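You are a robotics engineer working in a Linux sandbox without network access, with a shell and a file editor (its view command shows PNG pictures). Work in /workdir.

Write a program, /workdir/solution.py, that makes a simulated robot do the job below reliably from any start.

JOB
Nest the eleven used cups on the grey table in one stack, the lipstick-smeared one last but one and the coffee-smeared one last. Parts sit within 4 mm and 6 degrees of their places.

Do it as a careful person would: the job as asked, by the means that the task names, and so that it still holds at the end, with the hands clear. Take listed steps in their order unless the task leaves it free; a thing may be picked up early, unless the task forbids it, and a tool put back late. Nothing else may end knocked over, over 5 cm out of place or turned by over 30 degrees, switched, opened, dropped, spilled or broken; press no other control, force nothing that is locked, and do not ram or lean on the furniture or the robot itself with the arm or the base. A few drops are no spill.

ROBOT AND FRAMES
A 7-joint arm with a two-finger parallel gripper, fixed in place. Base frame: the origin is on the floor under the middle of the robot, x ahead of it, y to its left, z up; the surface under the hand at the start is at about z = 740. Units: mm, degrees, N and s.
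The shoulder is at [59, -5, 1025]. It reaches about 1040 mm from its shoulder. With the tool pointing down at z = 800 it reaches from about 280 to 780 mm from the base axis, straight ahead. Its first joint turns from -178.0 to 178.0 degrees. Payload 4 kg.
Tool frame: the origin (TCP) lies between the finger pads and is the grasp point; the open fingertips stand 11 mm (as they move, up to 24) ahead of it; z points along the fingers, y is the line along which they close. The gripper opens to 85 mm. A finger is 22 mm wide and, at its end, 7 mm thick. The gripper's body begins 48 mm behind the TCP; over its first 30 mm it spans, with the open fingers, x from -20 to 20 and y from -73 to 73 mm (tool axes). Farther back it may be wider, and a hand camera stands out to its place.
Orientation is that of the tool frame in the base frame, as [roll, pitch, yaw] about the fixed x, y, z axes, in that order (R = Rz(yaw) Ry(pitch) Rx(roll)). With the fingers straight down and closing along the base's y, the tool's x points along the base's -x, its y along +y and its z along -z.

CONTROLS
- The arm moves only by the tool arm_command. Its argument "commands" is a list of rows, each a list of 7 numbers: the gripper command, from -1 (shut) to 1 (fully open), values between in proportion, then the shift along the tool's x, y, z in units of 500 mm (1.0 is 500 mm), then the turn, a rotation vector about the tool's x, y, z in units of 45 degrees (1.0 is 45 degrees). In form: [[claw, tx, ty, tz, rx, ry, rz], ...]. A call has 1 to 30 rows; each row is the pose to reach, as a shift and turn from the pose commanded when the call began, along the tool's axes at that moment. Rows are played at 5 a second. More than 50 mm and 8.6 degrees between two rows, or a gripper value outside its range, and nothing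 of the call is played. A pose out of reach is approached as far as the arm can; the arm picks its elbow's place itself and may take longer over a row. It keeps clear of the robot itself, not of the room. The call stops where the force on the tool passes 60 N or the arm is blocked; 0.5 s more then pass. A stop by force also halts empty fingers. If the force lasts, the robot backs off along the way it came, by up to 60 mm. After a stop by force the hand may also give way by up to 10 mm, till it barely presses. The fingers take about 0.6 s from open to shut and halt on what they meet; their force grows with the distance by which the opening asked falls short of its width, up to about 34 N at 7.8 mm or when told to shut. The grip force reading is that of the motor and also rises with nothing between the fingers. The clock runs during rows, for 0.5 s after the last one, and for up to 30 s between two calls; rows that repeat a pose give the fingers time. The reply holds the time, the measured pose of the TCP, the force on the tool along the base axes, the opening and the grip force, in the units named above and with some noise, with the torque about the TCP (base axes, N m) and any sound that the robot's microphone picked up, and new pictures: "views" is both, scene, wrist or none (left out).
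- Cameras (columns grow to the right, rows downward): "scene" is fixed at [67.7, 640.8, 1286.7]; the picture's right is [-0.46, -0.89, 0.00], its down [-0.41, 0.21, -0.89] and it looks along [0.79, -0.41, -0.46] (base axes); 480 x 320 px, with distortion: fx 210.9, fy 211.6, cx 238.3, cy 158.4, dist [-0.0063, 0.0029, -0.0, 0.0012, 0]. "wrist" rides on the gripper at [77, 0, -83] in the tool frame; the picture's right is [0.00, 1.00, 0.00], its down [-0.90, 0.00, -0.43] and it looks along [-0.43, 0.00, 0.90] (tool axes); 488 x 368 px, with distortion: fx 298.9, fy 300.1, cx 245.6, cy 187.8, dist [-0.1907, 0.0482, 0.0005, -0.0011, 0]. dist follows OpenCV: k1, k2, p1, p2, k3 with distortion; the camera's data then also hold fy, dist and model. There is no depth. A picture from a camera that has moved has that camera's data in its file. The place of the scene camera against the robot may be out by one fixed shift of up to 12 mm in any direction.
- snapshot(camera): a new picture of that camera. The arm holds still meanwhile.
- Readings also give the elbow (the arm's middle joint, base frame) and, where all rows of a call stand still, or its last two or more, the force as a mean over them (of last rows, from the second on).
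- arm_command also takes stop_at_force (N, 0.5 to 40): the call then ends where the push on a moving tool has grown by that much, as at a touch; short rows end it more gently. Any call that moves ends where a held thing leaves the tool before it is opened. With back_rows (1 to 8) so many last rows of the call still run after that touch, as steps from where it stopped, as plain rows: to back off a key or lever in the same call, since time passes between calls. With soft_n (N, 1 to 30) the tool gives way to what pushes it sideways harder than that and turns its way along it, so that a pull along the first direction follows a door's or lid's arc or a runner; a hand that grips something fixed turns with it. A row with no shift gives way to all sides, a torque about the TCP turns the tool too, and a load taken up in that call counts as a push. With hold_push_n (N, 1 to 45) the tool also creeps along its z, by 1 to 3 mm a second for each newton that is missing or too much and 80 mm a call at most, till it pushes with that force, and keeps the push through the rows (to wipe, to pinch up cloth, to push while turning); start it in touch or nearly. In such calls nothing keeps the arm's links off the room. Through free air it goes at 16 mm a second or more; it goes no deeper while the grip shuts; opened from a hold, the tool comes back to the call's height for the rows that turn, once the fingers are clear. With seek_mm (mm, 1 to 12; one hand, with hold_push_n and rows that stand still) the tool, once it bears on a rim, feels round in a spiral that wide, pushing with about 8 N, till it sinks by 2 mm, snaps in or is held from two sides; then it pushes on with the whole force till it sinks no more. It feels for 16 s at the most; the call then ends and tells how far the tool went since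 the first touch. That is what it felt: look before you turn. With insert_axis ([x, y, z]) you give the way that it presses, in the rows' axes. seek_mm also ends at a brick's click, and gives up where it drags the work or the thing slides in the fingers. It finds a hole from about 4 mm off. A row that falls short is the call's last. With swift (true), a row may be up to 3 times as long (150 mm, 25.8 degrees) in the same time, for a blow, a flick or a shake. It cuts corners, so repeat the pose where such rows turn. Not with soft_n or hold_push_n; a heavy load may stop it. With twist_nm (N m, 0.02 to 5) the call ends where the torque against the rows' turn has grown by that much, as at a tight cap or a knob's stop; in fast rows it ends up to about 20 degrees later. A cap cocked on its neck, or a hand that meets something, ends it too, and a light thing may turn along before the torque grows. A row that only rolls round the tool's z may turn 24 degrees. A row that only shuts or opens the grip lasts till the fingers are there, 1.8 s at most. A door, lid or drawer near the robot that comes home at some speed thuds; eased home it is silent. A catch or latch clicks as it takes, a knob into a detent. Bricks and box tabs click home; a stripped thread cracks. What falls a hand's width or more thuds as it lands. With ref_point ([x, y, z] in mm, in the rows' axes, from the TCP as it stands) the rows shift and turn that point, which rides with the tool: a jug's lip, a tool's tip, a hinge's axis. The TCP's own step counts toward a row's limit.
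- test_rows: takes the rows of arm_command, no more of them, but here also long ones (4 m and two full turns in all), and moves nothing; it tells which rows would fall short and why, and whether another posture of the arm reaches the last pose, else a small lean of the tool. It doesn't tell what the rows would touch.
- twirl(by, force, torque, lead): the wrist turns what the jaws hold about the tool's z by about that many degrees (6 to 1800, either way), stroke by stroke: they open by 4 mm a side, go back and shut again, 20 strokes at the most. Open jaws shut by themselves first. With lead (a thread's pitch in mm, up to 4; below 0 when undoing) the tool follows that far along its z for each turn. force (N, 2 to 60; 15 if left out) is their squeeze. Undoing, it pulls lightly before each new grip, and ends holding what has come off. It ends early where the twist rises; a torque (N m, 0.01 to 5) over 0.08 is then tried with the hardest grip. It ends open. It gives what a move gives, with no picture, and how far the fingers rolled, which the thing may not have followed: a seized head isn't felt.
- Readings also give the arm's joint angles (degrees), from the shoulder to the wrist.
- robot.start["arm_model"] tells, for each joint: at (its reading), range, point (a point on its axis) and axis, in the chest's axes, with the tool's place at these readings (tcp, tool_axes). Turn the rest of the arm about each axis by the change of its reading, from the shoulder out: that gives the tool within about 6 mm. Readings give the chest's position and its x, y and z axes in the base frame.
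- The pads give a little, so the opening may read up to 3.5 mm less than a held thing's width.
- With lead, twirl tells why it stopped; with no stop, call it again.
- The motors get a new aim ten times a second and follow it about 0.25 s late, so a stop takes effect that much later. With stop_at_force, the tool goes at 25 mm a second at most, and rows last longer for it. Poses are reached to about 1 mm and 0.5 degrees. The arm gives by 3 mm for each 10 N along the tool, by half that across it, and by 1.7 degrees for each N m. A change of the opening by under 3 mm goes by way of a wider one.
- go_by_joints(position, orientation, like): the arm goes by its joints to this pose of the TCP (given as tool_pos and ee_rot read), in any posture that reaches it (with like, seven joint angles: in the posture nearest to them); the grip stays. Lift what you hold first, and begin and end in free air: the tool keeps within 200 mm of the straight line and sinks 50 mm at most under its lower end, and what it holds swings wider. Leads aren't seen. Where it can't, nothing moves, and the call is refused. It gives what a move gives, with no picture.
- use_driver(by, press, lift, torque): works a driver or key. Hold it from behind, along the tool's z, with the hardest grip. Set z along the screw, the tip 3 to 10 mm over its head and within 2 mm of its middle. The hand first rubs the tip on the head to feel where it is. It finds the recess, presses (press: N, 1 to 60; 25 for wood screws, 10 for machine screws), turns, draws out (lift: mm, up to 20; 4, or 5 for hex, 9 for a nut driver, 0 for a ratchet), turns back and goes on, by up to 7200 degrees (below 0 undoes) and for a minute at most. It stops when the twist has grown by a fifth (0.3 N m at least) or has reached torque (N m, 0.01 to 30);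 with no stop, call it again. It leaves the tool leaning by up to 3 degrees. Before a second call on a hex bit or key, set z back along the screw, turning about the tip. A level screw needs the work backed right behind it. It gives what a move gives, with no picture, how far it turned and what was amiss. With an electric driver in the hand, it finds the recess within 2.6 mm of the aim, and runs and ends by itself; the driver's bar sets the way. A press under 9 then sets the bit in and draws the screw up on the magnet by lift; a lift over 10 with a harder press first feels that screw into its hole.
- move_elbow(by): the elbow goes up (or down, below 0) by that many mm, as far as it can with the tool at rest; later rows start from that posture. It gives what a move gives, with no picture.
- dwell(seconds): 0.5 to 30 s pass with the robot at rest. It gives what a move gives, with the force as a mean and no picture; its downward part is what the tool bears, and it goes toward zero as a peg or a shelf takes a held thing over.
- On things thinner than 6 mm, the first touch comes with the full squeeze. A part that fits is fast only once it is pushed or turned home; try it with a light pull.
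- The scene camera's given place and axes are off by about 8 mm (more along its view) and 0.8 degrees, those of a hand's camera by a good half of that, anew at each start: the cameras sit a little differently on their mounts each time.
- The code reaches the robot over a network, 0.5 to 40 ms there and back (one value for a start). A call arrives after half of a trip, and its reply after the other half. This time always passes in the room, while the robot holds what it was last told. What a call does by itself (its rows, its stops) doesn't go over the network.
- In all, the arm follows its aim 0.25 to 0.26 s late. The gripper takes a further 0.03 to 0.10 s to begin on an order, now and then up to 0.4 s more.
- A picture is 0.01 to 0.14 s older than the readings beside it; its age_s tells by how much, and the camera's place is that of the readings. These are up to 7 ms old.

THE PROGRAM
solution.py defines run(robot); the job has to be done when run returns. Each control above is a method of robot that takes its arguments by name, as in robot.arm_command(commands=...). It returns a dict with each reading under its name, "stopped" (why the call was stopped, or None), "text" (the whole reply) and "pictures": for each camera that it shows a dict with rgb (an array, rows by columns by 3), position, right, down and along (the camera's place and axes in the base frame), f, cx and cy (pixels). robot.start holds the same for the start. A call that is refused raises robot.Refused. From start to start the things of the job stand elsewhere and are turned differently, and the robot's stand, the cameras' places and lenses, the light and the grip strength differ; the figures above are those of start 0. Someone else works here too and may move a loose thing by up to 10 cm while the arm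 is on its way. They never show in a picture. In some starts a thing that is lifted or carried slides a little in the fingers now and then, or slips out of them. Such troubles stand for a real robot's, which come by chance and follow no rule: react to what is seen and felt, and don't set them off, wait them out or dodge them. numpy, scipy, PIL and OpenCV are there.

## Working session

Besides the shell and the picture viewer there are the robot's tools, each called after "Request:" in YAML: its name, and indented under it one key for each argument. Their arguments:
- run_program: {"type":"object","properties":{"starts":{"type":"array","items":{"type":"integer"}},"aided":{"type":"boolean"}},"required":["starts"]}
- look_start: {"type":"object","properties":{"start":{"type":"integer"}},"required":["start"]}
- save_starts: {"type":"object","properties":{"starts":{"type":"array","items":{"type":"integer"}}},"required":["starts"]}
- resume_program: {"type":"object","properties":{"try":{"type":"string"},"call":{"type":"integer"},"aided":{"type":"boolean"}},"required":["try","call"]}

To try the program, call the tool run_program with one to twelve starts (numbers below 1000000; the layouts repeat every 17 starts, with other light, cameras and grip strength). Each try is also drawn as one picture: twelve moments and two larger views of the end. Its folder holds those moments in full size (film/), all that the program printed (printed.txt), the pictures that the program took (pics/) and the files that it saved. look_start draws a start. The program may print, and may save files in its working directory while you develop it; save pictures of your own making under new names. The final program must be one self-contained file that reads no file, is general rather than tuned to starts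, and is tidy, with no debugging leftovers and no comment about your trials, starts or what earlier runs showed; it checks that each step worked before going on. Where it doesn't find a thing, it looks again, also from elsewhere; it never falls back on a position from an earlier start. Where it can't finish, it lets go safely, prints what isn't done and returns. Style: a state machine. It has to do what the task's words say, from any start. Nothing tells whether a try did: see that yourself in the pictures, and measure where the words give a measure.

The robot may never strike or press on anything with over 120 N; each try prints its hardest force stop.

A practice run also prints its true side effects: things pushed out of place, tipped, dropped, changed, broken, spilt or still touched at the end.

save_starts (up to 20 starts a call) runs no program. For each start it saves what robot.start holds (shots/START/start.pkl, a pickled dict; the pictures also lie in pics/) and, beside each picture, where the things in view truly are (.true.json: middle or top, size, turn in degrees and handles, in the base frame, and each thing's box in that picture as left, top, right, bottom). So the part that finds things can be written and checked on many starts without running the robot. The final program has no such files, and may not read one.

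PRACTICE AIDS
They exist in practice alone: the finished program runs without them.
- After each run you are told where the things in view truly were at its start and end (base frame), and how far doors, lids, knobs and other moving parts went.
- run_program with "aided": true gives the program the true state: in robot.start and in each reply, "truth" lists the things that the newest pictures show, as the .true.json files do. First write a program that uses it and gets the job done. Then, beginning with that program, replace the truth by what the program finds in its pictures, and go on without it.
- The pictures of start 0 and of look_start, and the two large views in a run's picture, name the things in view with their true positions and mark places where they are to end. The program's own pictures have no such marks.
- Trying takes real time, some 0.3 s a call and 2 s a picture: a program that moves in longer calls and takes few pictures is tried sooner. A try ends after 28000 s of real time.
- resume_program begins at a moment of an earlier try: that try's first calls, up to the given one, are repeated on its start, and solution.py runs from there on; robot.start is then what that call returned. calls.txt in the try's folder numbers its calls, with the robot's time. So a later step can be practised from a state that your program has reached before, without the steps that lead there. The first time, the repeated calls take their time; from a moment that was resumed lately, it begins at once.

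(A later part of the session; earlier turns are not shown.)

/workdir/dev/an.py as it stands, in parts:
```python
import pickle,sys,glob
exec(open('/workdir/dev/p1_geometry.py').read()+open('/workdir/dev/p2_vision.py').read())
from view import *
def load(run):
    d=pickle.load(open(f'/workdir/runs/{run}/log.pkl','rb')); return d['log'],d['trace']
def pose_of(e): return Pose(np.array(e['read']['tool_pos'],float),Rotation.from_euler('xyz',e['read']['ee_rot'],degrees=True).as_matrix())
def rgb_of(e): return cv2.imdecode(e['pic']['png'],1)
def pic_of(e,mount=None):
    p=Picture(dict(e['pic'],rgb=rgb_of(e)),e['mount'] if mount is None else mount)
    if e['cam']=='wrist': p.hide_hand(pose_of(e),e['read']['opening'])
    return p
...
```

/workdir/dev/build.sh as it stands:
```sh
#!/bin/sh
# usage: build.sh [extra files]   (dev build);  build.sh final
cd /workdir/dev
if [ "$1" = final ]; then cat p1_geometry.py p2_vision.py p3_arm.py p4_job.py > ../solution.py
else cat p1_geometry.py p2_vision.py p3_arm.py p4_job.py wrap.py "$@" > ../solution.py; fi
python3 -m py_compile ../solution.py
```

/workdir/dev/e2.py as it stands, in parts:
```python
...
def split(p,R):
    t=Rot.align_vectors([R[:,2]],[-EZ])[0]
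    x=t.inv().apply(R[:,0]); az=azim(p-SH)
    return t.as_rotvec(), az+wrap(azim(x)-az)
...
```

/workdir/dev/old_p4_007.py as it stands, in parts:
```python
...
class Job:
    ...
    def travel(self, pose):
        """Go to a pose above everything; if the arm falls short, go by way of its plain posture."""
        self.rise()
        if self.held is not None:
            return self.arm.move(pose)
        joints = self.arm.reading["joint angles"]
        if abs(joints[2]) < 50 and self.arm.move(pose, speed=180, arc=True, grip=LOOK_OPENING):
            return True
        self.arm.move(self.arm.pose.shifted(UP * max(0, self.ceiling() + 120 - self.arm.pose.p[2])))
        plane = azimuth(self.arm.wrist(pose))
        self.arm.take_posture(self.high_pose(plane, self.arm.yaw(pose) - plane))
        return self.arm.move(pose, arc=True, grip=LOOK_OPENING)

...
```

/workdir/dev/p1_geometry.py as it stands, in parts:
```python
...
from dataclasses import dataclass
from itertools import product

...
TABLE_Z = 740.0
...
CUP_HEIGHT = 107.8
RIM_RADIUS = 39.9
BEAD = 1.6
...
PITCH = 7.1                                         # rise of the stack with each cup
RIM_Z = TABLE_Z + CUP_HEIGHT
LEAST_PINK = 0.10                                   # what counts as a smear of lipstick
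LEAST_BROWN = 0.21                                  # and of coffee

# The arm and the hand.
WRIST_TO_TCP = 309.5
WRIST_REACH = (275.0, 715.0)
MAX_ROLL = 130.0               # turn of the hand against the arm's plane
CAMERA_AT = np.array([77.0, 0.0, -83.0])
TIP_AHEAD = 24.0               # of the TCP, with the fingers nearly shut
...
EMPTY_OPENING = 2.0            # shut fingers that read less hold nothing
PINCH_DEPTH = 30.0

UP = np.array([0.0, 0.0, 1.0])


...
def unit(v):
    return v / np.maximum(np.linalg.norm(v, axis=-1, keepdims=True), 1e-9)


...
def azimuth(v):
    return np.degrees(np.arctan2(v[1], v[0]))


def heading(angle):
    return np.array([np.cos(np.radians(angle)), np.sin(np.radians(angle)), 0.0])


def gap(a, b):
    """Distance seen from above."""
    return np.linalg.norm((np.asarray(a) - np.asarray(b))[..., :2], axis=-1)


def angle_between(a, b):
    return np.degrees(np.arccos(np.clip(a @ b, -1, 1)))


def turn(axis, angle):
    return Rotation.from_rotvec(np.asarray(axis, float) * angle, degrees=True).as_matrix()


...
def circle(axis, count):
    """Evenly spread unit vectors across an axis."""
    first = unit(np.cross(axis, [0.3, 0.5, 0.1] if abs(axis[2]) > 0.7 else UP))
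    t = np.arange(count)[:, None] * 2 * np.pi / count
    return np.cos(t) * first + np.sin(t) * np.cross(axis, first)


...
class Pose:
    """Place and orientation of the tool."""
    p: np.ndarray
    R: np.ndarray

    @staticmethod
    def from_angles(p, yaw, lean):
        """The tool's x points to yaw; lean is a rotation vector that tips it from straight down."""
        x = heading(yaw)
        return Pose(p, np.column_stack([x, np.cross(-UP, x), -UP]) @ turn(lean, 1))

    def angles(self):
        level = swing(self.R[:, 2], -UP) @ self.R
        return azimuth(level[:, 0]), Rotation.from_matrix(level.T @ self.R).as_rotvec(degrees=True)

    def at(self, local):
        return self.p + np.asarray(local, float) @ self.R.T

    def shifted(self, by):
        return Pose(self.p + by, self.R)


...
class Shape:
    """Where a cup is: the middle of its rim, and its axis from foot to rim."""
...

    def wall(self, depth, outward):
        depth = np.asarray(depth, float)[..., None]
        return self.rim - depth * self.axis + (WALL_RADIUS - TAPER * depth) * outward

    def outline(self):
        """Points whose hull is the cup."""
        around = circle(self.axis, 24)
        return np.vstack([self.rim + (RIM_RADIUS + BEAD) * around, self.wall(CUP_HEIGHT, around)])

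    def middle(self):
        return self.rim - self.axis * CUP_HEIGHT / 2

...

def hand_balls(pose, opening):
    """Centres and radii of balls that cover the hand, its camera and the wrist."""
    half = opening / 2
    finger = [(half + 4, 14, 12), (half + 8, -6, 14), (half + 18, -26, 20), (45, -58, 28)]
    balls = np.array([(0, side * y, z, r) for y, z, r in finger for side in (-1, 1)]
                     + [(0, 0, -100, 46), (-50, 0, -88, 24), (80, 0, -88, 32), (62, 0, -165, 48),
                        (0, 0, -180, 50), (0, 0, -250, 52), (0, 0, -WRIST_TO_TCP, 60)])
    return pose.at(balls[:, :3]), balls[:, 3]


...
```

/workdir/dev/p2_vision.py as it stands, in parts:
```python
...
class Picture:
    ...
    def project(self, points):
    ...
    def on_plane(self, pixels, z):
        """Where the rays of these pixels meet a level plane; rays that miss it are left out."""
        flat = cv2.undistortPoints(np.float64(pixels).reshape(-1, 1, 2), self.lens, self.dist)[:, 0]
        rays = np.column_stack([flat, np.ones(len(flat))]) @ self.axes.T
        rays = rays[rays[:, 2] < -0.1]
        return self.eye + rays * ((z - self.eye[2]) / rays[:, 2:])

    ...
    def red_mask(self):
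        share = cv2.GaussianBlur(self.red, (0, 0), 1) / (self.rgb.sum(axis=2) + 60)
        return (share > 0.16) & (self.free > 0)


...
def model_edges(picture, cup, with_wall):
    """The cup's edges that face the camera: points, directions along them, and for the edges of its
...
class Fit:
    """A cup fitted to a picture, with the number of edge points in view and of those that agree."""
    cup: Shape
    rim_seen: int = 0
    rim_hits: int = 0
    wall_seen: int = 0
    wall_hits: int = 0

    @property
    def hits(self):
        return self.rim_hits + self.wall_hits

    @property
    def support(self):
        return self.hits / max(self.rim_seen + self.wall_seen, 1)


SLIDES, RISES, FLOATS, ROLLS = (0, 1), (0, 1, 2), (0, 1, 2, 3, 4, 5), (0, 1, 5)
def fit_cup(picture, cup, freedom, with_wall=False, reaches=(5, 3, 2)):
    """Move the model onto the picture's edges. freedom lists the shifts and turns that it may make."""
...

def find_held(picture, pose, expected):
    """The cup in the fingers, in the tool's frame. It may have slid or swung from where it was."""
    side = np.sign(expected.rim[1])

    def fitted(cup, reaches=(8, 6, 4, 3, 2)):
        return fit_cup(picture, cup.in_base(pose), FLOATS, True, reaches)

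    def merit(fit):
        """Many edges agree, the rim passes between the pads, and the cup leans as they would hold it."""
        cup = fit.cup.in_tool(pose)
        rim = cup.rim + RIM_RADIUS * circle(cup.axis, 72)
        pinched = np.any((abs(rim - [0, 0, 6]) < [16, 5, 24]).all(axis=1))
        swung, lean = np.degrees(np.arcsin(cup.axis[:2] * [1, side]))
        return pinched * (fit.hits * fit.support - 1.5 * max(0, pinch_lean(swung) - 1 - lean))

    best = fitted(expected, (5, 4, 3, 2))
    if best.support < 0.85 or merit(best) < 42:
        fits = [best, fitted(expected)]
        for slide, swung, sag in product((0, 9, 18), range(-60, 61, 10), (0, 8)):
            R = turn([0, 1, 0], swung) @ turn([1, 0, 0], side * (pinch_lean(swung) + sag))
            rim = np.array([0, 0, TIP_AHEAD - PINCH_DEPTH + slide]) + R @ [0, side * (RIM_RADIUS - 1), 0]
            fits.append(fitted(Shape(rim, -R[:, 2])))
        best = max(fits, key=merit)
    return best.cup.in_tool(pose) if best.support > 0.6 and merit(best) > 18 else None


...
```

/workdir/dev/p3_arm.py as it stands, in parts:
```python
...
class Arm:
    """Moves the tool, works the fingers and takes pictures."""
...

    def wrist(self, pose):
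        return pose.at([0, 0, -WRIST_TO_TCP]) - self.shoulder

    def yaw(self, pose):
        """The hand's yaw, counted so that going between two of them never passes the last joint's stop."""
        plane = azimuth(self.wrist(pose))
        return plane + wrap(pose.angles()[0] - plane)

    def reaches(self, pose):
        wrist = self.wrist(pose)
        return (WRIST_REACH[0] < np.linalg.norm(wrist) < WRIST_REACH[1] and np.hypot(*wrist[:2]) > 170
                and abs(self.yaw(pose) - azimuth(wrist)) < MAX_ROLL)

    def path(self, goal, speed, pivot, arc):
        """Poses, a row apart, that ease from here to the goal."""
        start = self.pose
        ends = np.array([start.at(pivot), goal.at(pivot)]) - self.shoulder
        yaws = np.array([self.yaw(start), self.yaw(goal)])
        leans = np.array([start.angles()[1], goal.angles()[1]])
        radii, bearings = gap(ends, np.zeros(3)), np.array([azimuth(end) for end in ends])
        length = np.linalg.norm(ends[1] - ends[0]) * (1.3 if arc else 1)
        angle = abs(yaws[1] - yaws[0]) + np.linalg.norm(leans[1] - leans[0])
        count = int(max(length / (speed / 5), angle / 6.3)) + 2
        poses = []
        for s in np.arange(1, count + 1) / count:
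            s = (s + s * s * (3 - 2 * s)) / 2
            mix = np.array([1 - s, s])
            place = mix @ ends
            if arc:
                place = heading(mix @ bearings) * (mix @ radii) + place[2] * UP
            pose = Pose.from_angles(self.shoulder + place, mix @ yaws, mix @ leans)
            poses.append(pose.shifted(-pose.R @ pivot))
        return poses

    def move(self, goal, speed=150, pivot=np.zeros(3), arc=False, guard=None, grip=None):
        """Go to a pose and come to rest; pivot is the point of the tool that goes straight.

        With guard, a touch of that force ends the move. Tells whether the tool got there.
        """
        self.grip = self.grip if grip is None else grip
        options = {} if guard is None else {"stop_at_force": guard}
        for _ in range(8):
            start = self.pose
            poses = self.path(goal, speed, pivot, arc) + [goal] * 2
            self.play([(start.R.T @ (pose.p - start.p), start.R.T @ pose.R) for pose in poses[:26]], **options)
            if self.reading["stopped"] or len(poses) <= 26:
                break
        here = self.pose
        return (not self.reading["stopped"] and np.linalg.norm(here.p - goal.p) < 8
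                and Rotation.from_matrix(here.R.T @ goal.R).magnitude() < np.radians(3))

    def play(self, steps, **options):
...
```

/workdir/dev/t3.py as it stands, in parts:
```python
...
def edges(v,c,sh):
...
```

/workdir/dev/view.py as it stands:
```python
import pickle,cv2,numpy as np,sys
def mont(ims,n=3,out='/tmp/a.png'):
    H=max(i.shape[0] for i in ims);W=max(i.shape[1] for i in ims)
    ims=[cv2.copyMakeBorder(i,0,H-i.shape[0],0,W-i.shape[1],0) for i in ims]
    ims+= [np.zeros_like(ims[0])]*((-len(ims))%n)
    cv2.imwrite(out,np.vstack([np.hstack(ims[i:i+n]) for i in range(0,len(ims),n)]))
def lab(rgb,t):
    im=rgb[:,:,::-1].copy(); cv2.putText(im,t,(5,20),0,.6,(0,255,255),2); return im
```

```bash
cd /workdir/dev && python3 - <<'E'
from an import *
for s in (0,5):
    st=pickle.load(open(f'/workdir/shots/{s}/start.pkl','rb'))
    m=st['arm_model']
    for k,v in m.items(): print(k,v)
    print(st['chest position'])
log,tr=load('009_start19')
for e in log[::12]:
    r=e['read']; print(e['n'],e['state'],r['tool_pos'],r['ee_rot'],r['joint angles'],r['elbow'])
E
```

```text
at [-9.97, 24.88, -47.52, 81.06, 18.28, 81.97, 142.58]
range [[-175.0, 175.0], [-126.0, 126.0], [-175.0, 175.0], [2.0, 145.0], [-175.0, 175.0], [-117.0, 117.0], [-175.0, 175.0]]
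point [[60.0, 0.0, -128.4], [59.1, -5.3, 0.0], [145.2, -26.9, 190.8], [228.9, -37.2, 383.7], [389.4, 93.1, 356.5], [472.6, 156.9, 341.7], [472.5, 157.0, 174.3]]
axis [[0.0, 0.0, 1.0], [0.1731, 0.9849, 0.0], [-0.4144, 0.0729, -0.9072], [-0.542, 0.781, 0.3103], [-0.7866, -0.6014, 0.1397], [-0.6074, 0.7944, -0.0003], [-0.0002, 0.0002, 1.0]]
slides [False, False, False, False, False, False, False]
tcp [472.6, 157.0, 32.2]
tool_axes [[-1.0, 0.0003, -0.0002], [0.0003, 1.0, -0.0002], [0.0002, -0.0002, -1.0]]
[-0.1, -0.3, 1024.9]
at [-54.44, 15.19, 0.71, 81.65, -0.19, 83.15, -124.86]
range [[-175.0, 175.0], [-126.0, 126.0], [-175.0, 175.0], [2.0, 145.0], [-175.0, 175.0], [-117.0, 117.0], [-175.0, 175.0]]
point [[60.0, 0.0, -128.4], [55.6, -3.1, 0.0], [82.5, -51.7, 203.0], [119.8, -92.9, 406.0], [243.3, -259.1, 381.2], [303.6, -345.3, 368.6], [303.7, -345.2, 201.1]]
axis [[0.0, 0.0, 1.0], [0.8135, 0.5816, 0.0], [-0.1524, 0.2132, -0.9651], [0.8204, 0.5718, -0.0032], [-0.5674, 0.8148, 0.119], [0.8206, 0.5715, 0.0001], [-0.0002, 0.0001, 1.0]]
slides [False, False, False, False, False, False, False]
tcp [303.7, -345.2, 59.1]
tool_axes [[-1.0, 0.0001, -0.0002], [0.0001, 1.0, -0.0001], [0.0002, -0.0001, -1.0]]
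[0.1, -0.1, 1024.9]
1 prepare [420.8, 187.7, 1119.8] [180.0, 0.0, 180.0] [1.2, 15.9, -36.2, 77.5, 9.3, 89.6, 143.6] [173.1, -3.3, 1429.2]
13 inspect [340.6, 160.4, 950.0] [-179.8, -11.6, 98.4] [15.8, 7.7, -3.0, 119.2, -14.1, 52.0, 88.1] [116.4, 9.1, 1442.3]
25 inspect [684.7, 40.3, 951.6] [-179.9, -11.9, -61.2] [23.7, 46.6, 33.5, 59.4, -13.8, 73.6, -58.4] [347.1, 118.2, 1311.3]
37 lift [455.3, 355.4, 973.7] [-171.7, 0.2, -75.1] [66.0, 30.7, 35.5, 84.2, -16.3, 62.9, -104.3] [154.5, 196.9, 1384.6]
49 pinch [354.7, 250.1, 843.4] [171.4, 0.3, -29.9] [58.2, 32.7, 23.3, 107.1, -12.0, 51.2, -59.0] [187.3, 191.4, 1374.9]
61 check [393.0, 284.3, 950.5] [179.9, -11.7, -26.1] [70.0, 22.1, 29.8, 101.5, 0.2, 54.9, -68.7] [121.2, 147.1, 1411.3]
73 pinch [365.6, 204.8, 842.3] [171.4, -0.2, 45.0] [49.3, 25.3, 11.3, 119.8, 6.6, 34.4, 0.4] [183.4, 135.0, 1405.6]
85 check [406.7, 214.1, 950.1] [-180.0, -12.3, 49.0] [33.3, 12.2, 6.1, 113.5, -8.4, 43.2, 27.1] [140.4, 44.3, 1434.6]
97 insert [419.5, 284.6, 898.2] [171.6, -1.2, 45.1] [50.6, 28.3, 9.7, 99.4, 4.8, 51.1, -0.1] [192.7, 152.6, 1394.8]
109 lift [558.0, 448.9, 1003.2] [-171.4, 0.0, -30.0] [48.4, 48.4, 23.3, 42.3, -21.1, 84.0, -62.8] [276.0, 234.5, 1303.2]
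121 pinch [575.7, -24.2, 842.2] [171.6, 0.2, 45.3] [8.7, 37.1, 12.3, 96.0, -2.2, 41.6, 47.6] [312.6, 33.0, 1361.6]
133 check [406.4, 213.9, 958.2] [-179.9, -12.1, 48.7] [29.6, 11.7, 1.6, 112.4, -6.6, 44.8, 24.9] [138.9, 37.4, 1439.1]
145 insert [407.8, 248.1, 921.1] [171.5, 0.8, 104.8] [29.5, 20.0, -11.4, 108.6, 11.6, 45.0, 57.1] [186.1, 67.2, 1422.2]
157 search [711.0, -150.0, 1050.0] [179.8, -12.3, 35.5] [-16.3, 48.3, 4.8, 32.9, -13.5, 91.4, 53.5] [359.8, -92.1, 1304.1]
169 search [658.2, -80.8, 1050.4] [179.8, -11.9, 41.2] [-10.3, 36.1, 5.1, 56.0, -12.8, 81.2, 56.6] [303.5, -49.2, 1364.7]
181 search [589.2, -59.1, 1120.5] [-179.9, -11.9, 89.7] [-15.9, 33.8, -6.4, 47.5, -8.3, 100.9, 98.8] [282.2, -67.3, 1375.4]
```

```bash
cd /workdir/dev && python3 - <<'E'
s=open('p1_geometry.py').read()
s=s.replace('''RIM_Z = TABLE_Z + CUP_HEIGHT
''','''RIM_Z = TABLE_Z + CUP_HEIGHT
LYING_SLOPE = 7.6                                   # of the axis of a cup that lies on its side
''')
s=s.replace('''WRIST_TO_TCP = 309.5
''','''UPPER_ARM = 421.0
FOREARM = 315.0
WRIST_TO_TCP = 309.5
''')
s=s.replace('''MAX_ROLL = 130.0               # turn of the hand against the arm's plane
''','''WRIST_BEND = (12.0, 110.0)
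MAX_ROLL = 130.0               # turn of the hand against the arm's plane
''')
s=s.replace('''PINCH_DEPTH = 30.0
''','''PINCH_DEPTH = 30.0
CLASP_DEPTH = 45.0             # where a lying cup is taken across its body
CLASP_OPENING = 66.5           # a little less than its width there, so as not to crush it
''')
s=s.replace('''    def wall(self, depth, outward):''','''    @staticmethod
    def lying(middle, bearing):
        """A cup on its side on the table, with its mouth towards the bearing."""
        slope = np.radians(LYING_SLOPE)
        axis = heading(bearing) * np.cos(slope) + UP * np.sin(slope)
        return Shape(np.r_[(middle + axis * CUP_HEIGHT / 2)[:2], TABLE_Z + RIM_RADIUS * np.cos(slope) + BEAD], axis)

    def wall(self, depth, outward):''')
s=s.replace('''def hand_balls(''','''def clasp_pose(cup, side, slant, tip):
    """The tool with a finger on either side of a lying cup's body.

    side is 1 with the camera at the mouth's end; slant leans the hand towards the mouth, tip round the axis.
    """
    y = turn(cup.axis, tip) @ unit(np.cross(cup.axis, UP))
    z = turn(y, -slant) @ np.cross(cup.axis, y)
    return Pose(cup.rim - CLASP_DEPTH * cup.axis - 4 * z, np.column_stack([side * np.cross(y, z), side * y, z]))


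def hand_balls(''')
open('p1_geometry.py','w').write(s)

s=open('p2_vision.py').read()
s=s.replace('''def find_held(''','''def measure_lying(picture, middle, bearings, least=25):
    """The cup that lies on its side about here, with its mouth towards one of the bearings; or None."""
    fits = [fit_cup(picture, Shape.lying(middle, bearing), ROLLS, True, (12, 9, 6, 4, 3, 2)) for bearing in bearings]
    best = max(fits, key=lambda fit: fit.hits * fit.support)
    loose = fit_cup(picture, best.cup, FLOATS, True, (6, 4, 3, 2))
    if best.support < 0.7 and loose.cup.outline()[:, 2].min() > TABLE_Z - 8 and abs(loose.cup.axis[2]) < 0.6:
        best = loose
    return best.cup if best.support >= 0.7 and best.wall_hits >= least else None


def find_lying(picture):
    """The cups on their sides: patches of red that have a cup's size and edges."""
    z = TABLE_Z + RIM_RADIUS
    scale = picture.lens[0, 0] / (picture.eye[2] - z)
    disc = cv2.getStructuringElement(cv2.MORPH_ELLIPSE, (int(20 * scale) | 1,) * 2)
    patches = cv2.morphologyEx(np.uint8(picture.red_mask()), cv2.MORPH_CLOSE, disc)
    _, _, stats, centres = cv2.connectedComponentsWithStats(patches)
    large = stats[1:, cv2.CC_STAT_AREA] > 1500 * scale ** 2
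    middles = picture.on_plane(centres[1:][large], z) if large.any() else []
    cups = [measure_lying(picture, middle, range(0, 360, 15)) for middle in middles]
    return [cup for cup in cups if cup is not None]


def find_held(''')
open('p2_vision.py','w').write(s)

s=open('p3_arm.py').read()
a=s.index('    def reaches('); b=s.index('    def move(')
s=s[:a]+'''    def reaches(self, pose):
        """Whether the arm gets to the pose with its elbow up and no joint near a stop."""
        wrist = self.wrist(pose)
        span = np.linalg.norm(wrist)
        if not WRIST_REACH[0] < span < WRIST_REACH[1] or np.hypot(*wrist[:2]) < 170:
            return False
        hinge = unit(np.cross(UP, wrist))
        corner = np.arccos((span ** 2 + FOREARM ** 2 - UPPER_ARM ** 2) / (2 * span * FOREARM))
        forearm = turn(hinge, np.degrees(corner)) @ unit(wrist)
        return (WRIST_BEND[0] < angle_between(forearm, pose.R[:, 2]) < WRIST_BEND[1]
                and np.cross(hinge, forearm) @ pose.R[:, 2] > -0.2
                and abs(self.yaw(pose) - azimuth(wrist)) < MAX_ROLL)

    def path(self, goal, speed, pivot, arc):
        """Poses, a row apart, that ease from here to the goal."""
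        start = self.pose
        ends = np.array([start.at(pivot), goal.at(pivot)]) - self.shoulder
        yaws = np.array([self.yaw(start), self.yaw(goal)])
        leans = np.array([start.angles()[1], goal.angles()[1]])
        radii, bearings = gap(ends, np.zeros(3)), np.array([azimuth(end) for end in ends])

        def pose_at(progress):
            eased = (progress + progress ** 2 * (3 - 2 * progress)) / 2
            mix = np.array([1 - eased, eased])
            place = mix @ ends
            if arc:
                place = heading(mix @ bearings) * (mix @ radii) + place[2] * UP
            pose = Pose.from_angles(self.shoulder + place, mix @ yaws, mix @ leans)
            return pose.shifted(-pose.R @ pivot)

        probes = [pose_at(progress) for progress in np.linspace(0, 1, 11)]
        rows = max(max(np.linalg.norm(b.p - a.p) / (speed / 5), a.turn_to(b) / 8) for a, b in pairwise(probes))
        count = int(10 * rows) + 2
        return [pose_at(row / count) for row in range(1, count + 1)]

'''+s[b:]
s=s.replace('''        here = self.pose
        return (not self.reading["stopped"] and np.linalg.norm(here.p - goal.p) < 8
                and Rotation.from_matrix(here.R.T @ goal.R).magnitude() < np.radians(3))
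''','''        return not self.reading["stopped"] and np.linalg.norm(self.pose.p - goal.p) < 8 and self.pose.turn_to(goal) < 3
''')
s=s.replace('speed=150','speed=180')
s=s.replace('''    def wrist(self, pose):''','''    @property
    def holds(self):
        return self.opening > EMPTY_OPENING and self.reading["grip_force"] > 2

    def wrist(self, pose):''')
open('p3_arm.py','w').write(s)
s=open('p1_geometry.py').read()
s=s.replace('from itertools import product','from itertools import pairwise, product')
s=s.replace('''    def shifted(self, by):''','''    def turn_to(self, other):
        return np.degrees(Rotation.from_matrix(self.R.T @ other.R).magnitude())

    def shifted(self, by):''')
open('p1_geometry.py','w').write(s)
E
cat > t17.py <<'E'
from an import *
exec(open('p3_arm.py').read())
import glob,time
class R: pass
# clasp pose sanity
c=Shape.lying(np.array([500,0,0.]),0); print(c, c.outline()[:,2].min())
for side in(1,-1):
    p=clasp_pose(c,side,18,0); print(p.p,p.R.round(2),np.linalg.det(p.R),p.angles())
# reach model on logged poses
r=R(); r.start=pickle.load(open('/workdir/shots/0/start.pkl','rb')); arm=Arm(r); bad=0;n=0
for run in sorted(glob.glob('/workdir/runs/009*')):
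    log,tr=load(run.split('/')[-1])
    for e in log:
        if e['call']=='snapshot':
            pose=pose_of(e); n+=1; w=arm.wrist(pose)
            if not arm.reaches(pose): bad+=1; print(run[-8:],e['n'],e['state'],np.linalg.norm(w).round(),e['read']['joint angles'])
print(bad,n)
log,tr=load('009_start19')
for e in log:
    if 'pic' in e and (e['n']>165 or e['n']<12):
        p=pic_of(e); t0=time.time(); L=find_lying(p)
        print(e['n'],[(c.middle().round(1),round(azimuth(c.axis))) for c in L],[(t['centre'],t['tilt']) for t in e['truth'] if t['tilt']>20],round(time.time()-t0,2))
E
python3 t17.py
```

```text
Shape(rim=array([553.42651762,   0.        , 781.14950006]), axis=array([0.99121554, 0.        , 0.13225639])) 739.9995923637542
[509.54389489   0.         779.13224838] [[ 0.98  0.   -0.18]
 [ 0.   -1.    0.  ]
 [-0.18  0.   -0.98]] 1.0 (np.float64(0.0), array([  0. , -10.4,   0. ]))
[509.54389489   0.         779.13224838] [[-0.98 -0.   -0.18]
 [-0.    1.    0.  ]
 [ 0.18 -0.   -0.98]] 1.0 (np.float64(180.0), array([ 0. , 10.4,  0. ]))
_start19 152 approach 716.0 [-2.8, 59.5, 9.4, 26.6, -2.4, 87.6, 52.2]
_start22 26 inspect 284.0 [-11.6, -11.8, -7.9, 137.4, 4.0, 43.1, -25.2]
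_start27 66 check 658.0 [68.5, 49.7, 37.2, 54.6, -17.0, 88.1, -115.9]
3 837
4 [] [] 0.39
6 [] [] 0.01
8 [] [] 0.01
10 [] [] 0.01
167 [] [] 0.3
170 [(array([674.4, -49.3, 774. ]), 148)] [([674.0, -49.0, 774.0], 82)] 0.71
172 [(array([674.4, -49.8, 774. ]), 148)] [([674.0, -49.0, 774.0], 82)] 0.38
175 [(array([674.9, -49.9, 774. ]), 148)] [([674.0, -49.0, 774.0], 82)] 0.39
177 [(array([674.5, -49.4, 774. ]), 148)] [([674.0, -49.0, 774.0], 82)] 0.73
179 [] [([674.0, -49.0, 774.0], 82)] 0.39
181 [] [([674.0, -49.0, 774.0], 82)] 0.39
183 [] [([674.0, -49.0, 774.0], 82)] 0.01
185 [] [([674.0, -49.0, 774.0], 82)] 0.3
188 [] [([674.0, -49.0, 774.0], 82)] 0.01
```

```bash
cd /workdir/dev && cat > t18.py <<'E'
from an import *
log,tr=load('009_start19'); ims=[]
for e in log:
    if 'pic' in e and (e['n']>176):
        p=pic_of(e); c=Shape.lying(np.array([674.4,-49.4,0]),148)
        f=fit_cup(p,c,ROLLS,True,(3,2)); print(e['n'],f.rim_hits,f.rim_seen,f.wall_hits,f.wall_seen)
        im=lab(rgb_of(e),str(e['n'])); im[p.red_mask()]=(255,0,255)
        for q in p.project(model_edges(p,c,True)[0]): cv2.circle(im,tuple(np.int32(q)),0,(0,255,0),-1)
        ims.append(im)
mont(ims)
E
python3 t18.py
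```

```text
177 26 28 57 60
179 0 0 0 0
181 24 60 54 60
183 0 0 0 0
185 15 25 22 34
188 0 0 0 0
```

View /tmp/a.png

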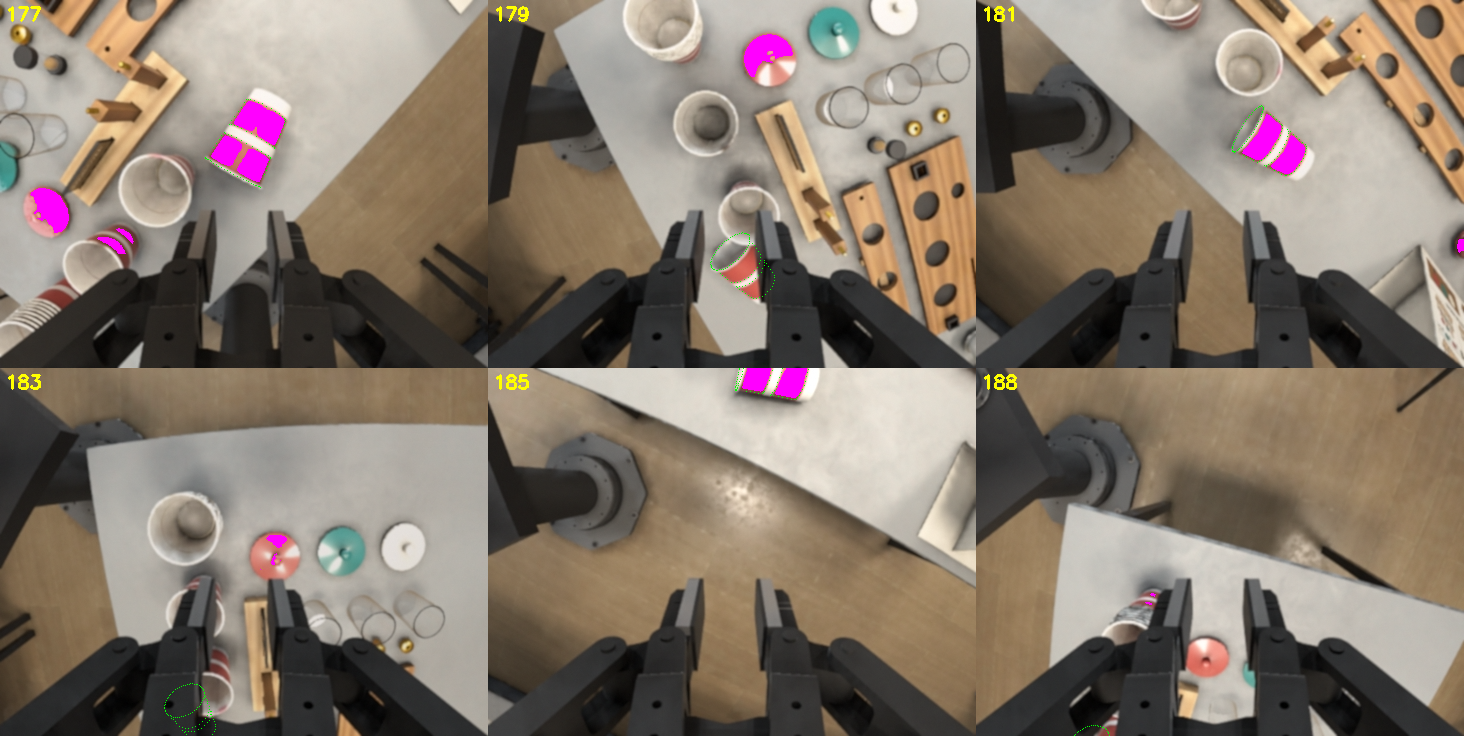

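```bash
cd /workdir/dev; wc -l p*.py wrap.py build.sh; cat p1_geometry.py
```

```text
  207 p1_geometry.py
  312 p2_vision.py
  112 p3_arm.py
  507 p4_job.py
   44 per0.py
   28 wrap.py
    6 build.sh
 1216 total
"""Nest eleven paper cups in one stack, the lipstick one last but one and the coffee one last.

The hand camera finds the cups and their smears. Each cup is pinched at its rim, measured in the
hand, and lowered upright into the stack. Units: mm, degrees, N; base frame unless said otherwise.
"""
from collections import Counter
from dataclasses import dataclass
from itertools import pairwise, product

import cv2
import numpy as np
from scipy.ndimage import gaussian_filter1d
from scipy.optimize import least_squares
from scipy.spatial.transform import Rotation

CUP_COUNT = 11
TABLE_Z = 740.0
CLUTTER_Z = TABLE_Z + 170      # the small things that stand among the cups end below this

# The cup. Depths count from the middle of its rolled rim towards its foot.
CUP_HEIGHT = 107.8
RIM_RADIUS = 39.9
BEAD = 1.6
WALL_RADIUS = 38.45
TAPER = 0.105
BAND_EDGES = ((38.8, -1), (51.6, 1), (89.5, -1))    # depth, and the way in which the red lies
PITCH = 7.1                                         # rise of the stack with each cup
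RIM_Z = TABLE_Z + CUP_HEIGHT
LYING_SLOPE = 7.6                                   # of the axis of a cup that lies on its side
LEAST_PINK = 0.10                                   # what counts as a smear of lipstick
LEAST_BROWN = 0.21                                  # and of coffee

# The arm and the hand.
UPPER_ARM = 421.0
FOREARM = 315.0
WRIST_TO_TCP = 309.5
WRIST_REACH = (275.0, 715.0)
WRIST_BEND = (12.0, 110.0)
MAX_ROLL = 130.0               # turn of the hand against the arm's plane
CAMERA_AT = np.array([77.0, 0.0, -83.0])
TIP_AHEAD = 24.0               # of the TCP, with the fingers nearly shut
FULL_OPENING = 85.0
LOOK_OPENING = 24.0
RELEASE_OPENING = 14.0
PRESS_OPENING = 73.0           # a fingertip over either side of a rim
EMPTY_OPENING = 2.0            # shut fingers that read less hold nothing
PINCH_DEPTH = 30.0
CLASP_DEPTH = 45.0             # where a lying cup is taken across its body
CLASP_OPENING = 66.5           # a little less than its width there, so as not to crush it

UP = np.array([0.0, 0.0, 1.0])


# ---------------------------------------------------------------------------------- geometry

def unit(v):
    return v / np.maximum(np.linalg.norm(v, axis=-1, keepdims=True), 1e-9)


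def wrap(angle):
    return (angle + 180) % 360 - 180


def azimuth(v):
    return np.degrees(np.arctan2(v[1], v[0]))


def heading(angle):
    return np.array([np.cos(np.radians(angle)), np.sin(np.radians(angle)), 0.0])


def gap(a, b):
    """Distance seen from above."""
    return np.linalg.norm((np.asarray(a) - np.asarray(b))[..., :2], axis=-1)


def angle_between(a, b):
    return np.degrees(np.arccos(np.clip(a @ b, -1, 1)))


def turn(axis, angle):
    return Rotation.from_rotvec(np.asarray(axis, float) * angle, degrees=True).as_matrix()


def swing(a, b):
    """The smallest rotation that takes direction a to direction b."""
    return turn(unit(np.cross(a, b)), angle_between(a, b))


def circle(axis, count):
    """Evenly spread unit vectors across an axis."""
    first = unit(np.cross(axis, [0.3, 0.5, 0.1] if abs(axis[2]) > 0.7 else UP))
    t = np.arange(count)[:, None] * 2 * np.pi / count
    return np.cos(t) * first + np.sin(t) * np.cross(axis, first)


@dataclass
class Pose:
    """Place and orientation of the tool."""
    p: np.ndarray
    R: np.ndarray

    @staticmethod
    def from_angles(p, yaw, lean):
        """The tool's x points to yaw; lean is a rotation vector that tips it from straight down."""
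        x = heading(yaw)
        return Pose(p, np.column_stack([x, np.cross(-UP, x), -UP]) @ turn(lean, 1))

    def angles(self):
        level = swing(self.R[:, 2], -UP) @ self.R
        return azimuth(level[:, 0]), Rotation.from_matrix(level.T @ self.R).as_rotvec(degrees=True)

    def at(self, local):
        return self.p + np.asarray(local, float) @ self.R.T

    def turn_to(self, other):
        return np.degrees(Rotation.from_matrix(self.R.T @ other.R).magnitude())

    def shifted(self, by):
        return Pose(self.p + by, self.R)


@dataclass
class Shape:
    """Where a cup is: the middle of its rim, and its axis from foot to rim."""
    rim: np.ndarray
    axis: np.ndarray

    @staticmethod
    def lying(middle, bearing):
        """A cup on its side on the table, with its mouth towards the bearing."""
        slope = np.radians(LYING_SLOPE)
        axis = heading(bearing) * np.cos(slope) + UP * np.sin(slope)
        return Shape(np.r_[(middle + axis * CUP_HEIGHT / 2)[:2], TABLE_Z + RIM_RADIUS * np.cos(slope) + BEAD], axis)

    def wall(self, depth, outward):
        depth = np.asarray(depth, float)[..., None]
        return self.rim - depth * self.axis + (WALL_RADIUS - TAPER * depth) * outward

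    def outline(self):
        """Points whose hull is the cup."""
        around = circle(self.axis, 24)
        return np.vstack([self.rim + (RIM_RADIUS + BEAD) * around, self.wall(CUP_HEIGHT, around)])

    def middle(self):
        return self.rim - self.axis * CUP_HEIGHT / 2

    def in_tool(self, pose):
        return Shape((self.rim - pose.p) @ pose.R, self.axis @ pose.R)

    def in_base(self, pose):
        return Shape(pose.at(self.rim), pose.R @ self.axis)


def pinch_lean(slant):
    """The angle by which the flat pads hold a cup's axis off their own plane."""
    return 8.5 + 0.15 * min(abs(slant), 30)


def pinch_pose(cup, outward, side, slant, depth):
    """The tool with one finger in the cup and one outside, at the rim's point towards outward.

    side picks which finger is outside; slant turns the hand about the line along which it closes.
    """
    lean = np.radians(pinch_lean(slant))
    z = -cup.axis * np.cos(lean) - outward * np.sin(lean)
    y = side * (outward * np.cos(lean) - cup.axis * np.sin(lean))
    R = np.column_stack([np.cross(y, z), y, z]) @ turn([0, 1, 0], slant)
    return Pose(cup.rim + outward * (RIM_RADIUS - 0.8) + R[:, 2] * (depth - TIP_AHEAD), R)


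def clasp_pose(cup, side, slant, tip):
    """The tool with a finger on either side of a lying cup's body.

    side is 1 with the camera at the mouth's end; slant leans the hand towards the mouth, tip round the axis.
    """
    y = turn(cup.axis, tip) @ unit(np.cross(cup.axis, UP))
    z = turn(y, -slant) @ np.cross(cup.axis, y)
    return Pose(cup.rim - CLASP_DEPTH * cup.axis - 4 * z, np.column_stack([side * np.cross(y, z), side * y, z]))


def hand_balls(pose, opening):
    """Centres and radii of balls that cover the hand, its camera and the wrist."""
    half = opening / 2
    finger = [(half + 4, 14, 12), (half + 8, -6, 14), (half + 18, -26, 20), (45, -58, 28)]
    balls = np.array([(0, side * y, z, r) for y, z, r in finger for side in (-1, 1)]
                     + [(0, 0, -100, 46), (-50, 0, -88, 24), (80, 0, -88, 32), (62, 0, -165, 48),
                        (0, 0, -180, 50), (0, 0, -250, 52), (0, 0, -WRIST_TO_TCP, 60)])
    return pose.at(balls[:, :3]), balls[:, 3]


def hand_bottom(pose, opening):
    centres, radii = hand_balls(pose, opening)
    return (centres[:, 2] - radii).min()


def clearance(pose, opening, rims):
    """Least distance between the hand and the standing cups that have these rims."""
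    if not len(rims):
        return np.inf
    centres, radii = hand_balls(pose, opening)
    rims = np.asarray(rims)
    beside = np.maximum(gap(centres[:, None], rims[None]) - RIM_RADIUS - BEAD, 0)
    above = np.maximum(centres[:, None, 2] - rims[None, :, 2] - BEAD, 0)
    return (np.hypot(beside, above) - radii[:, None]).min()
```

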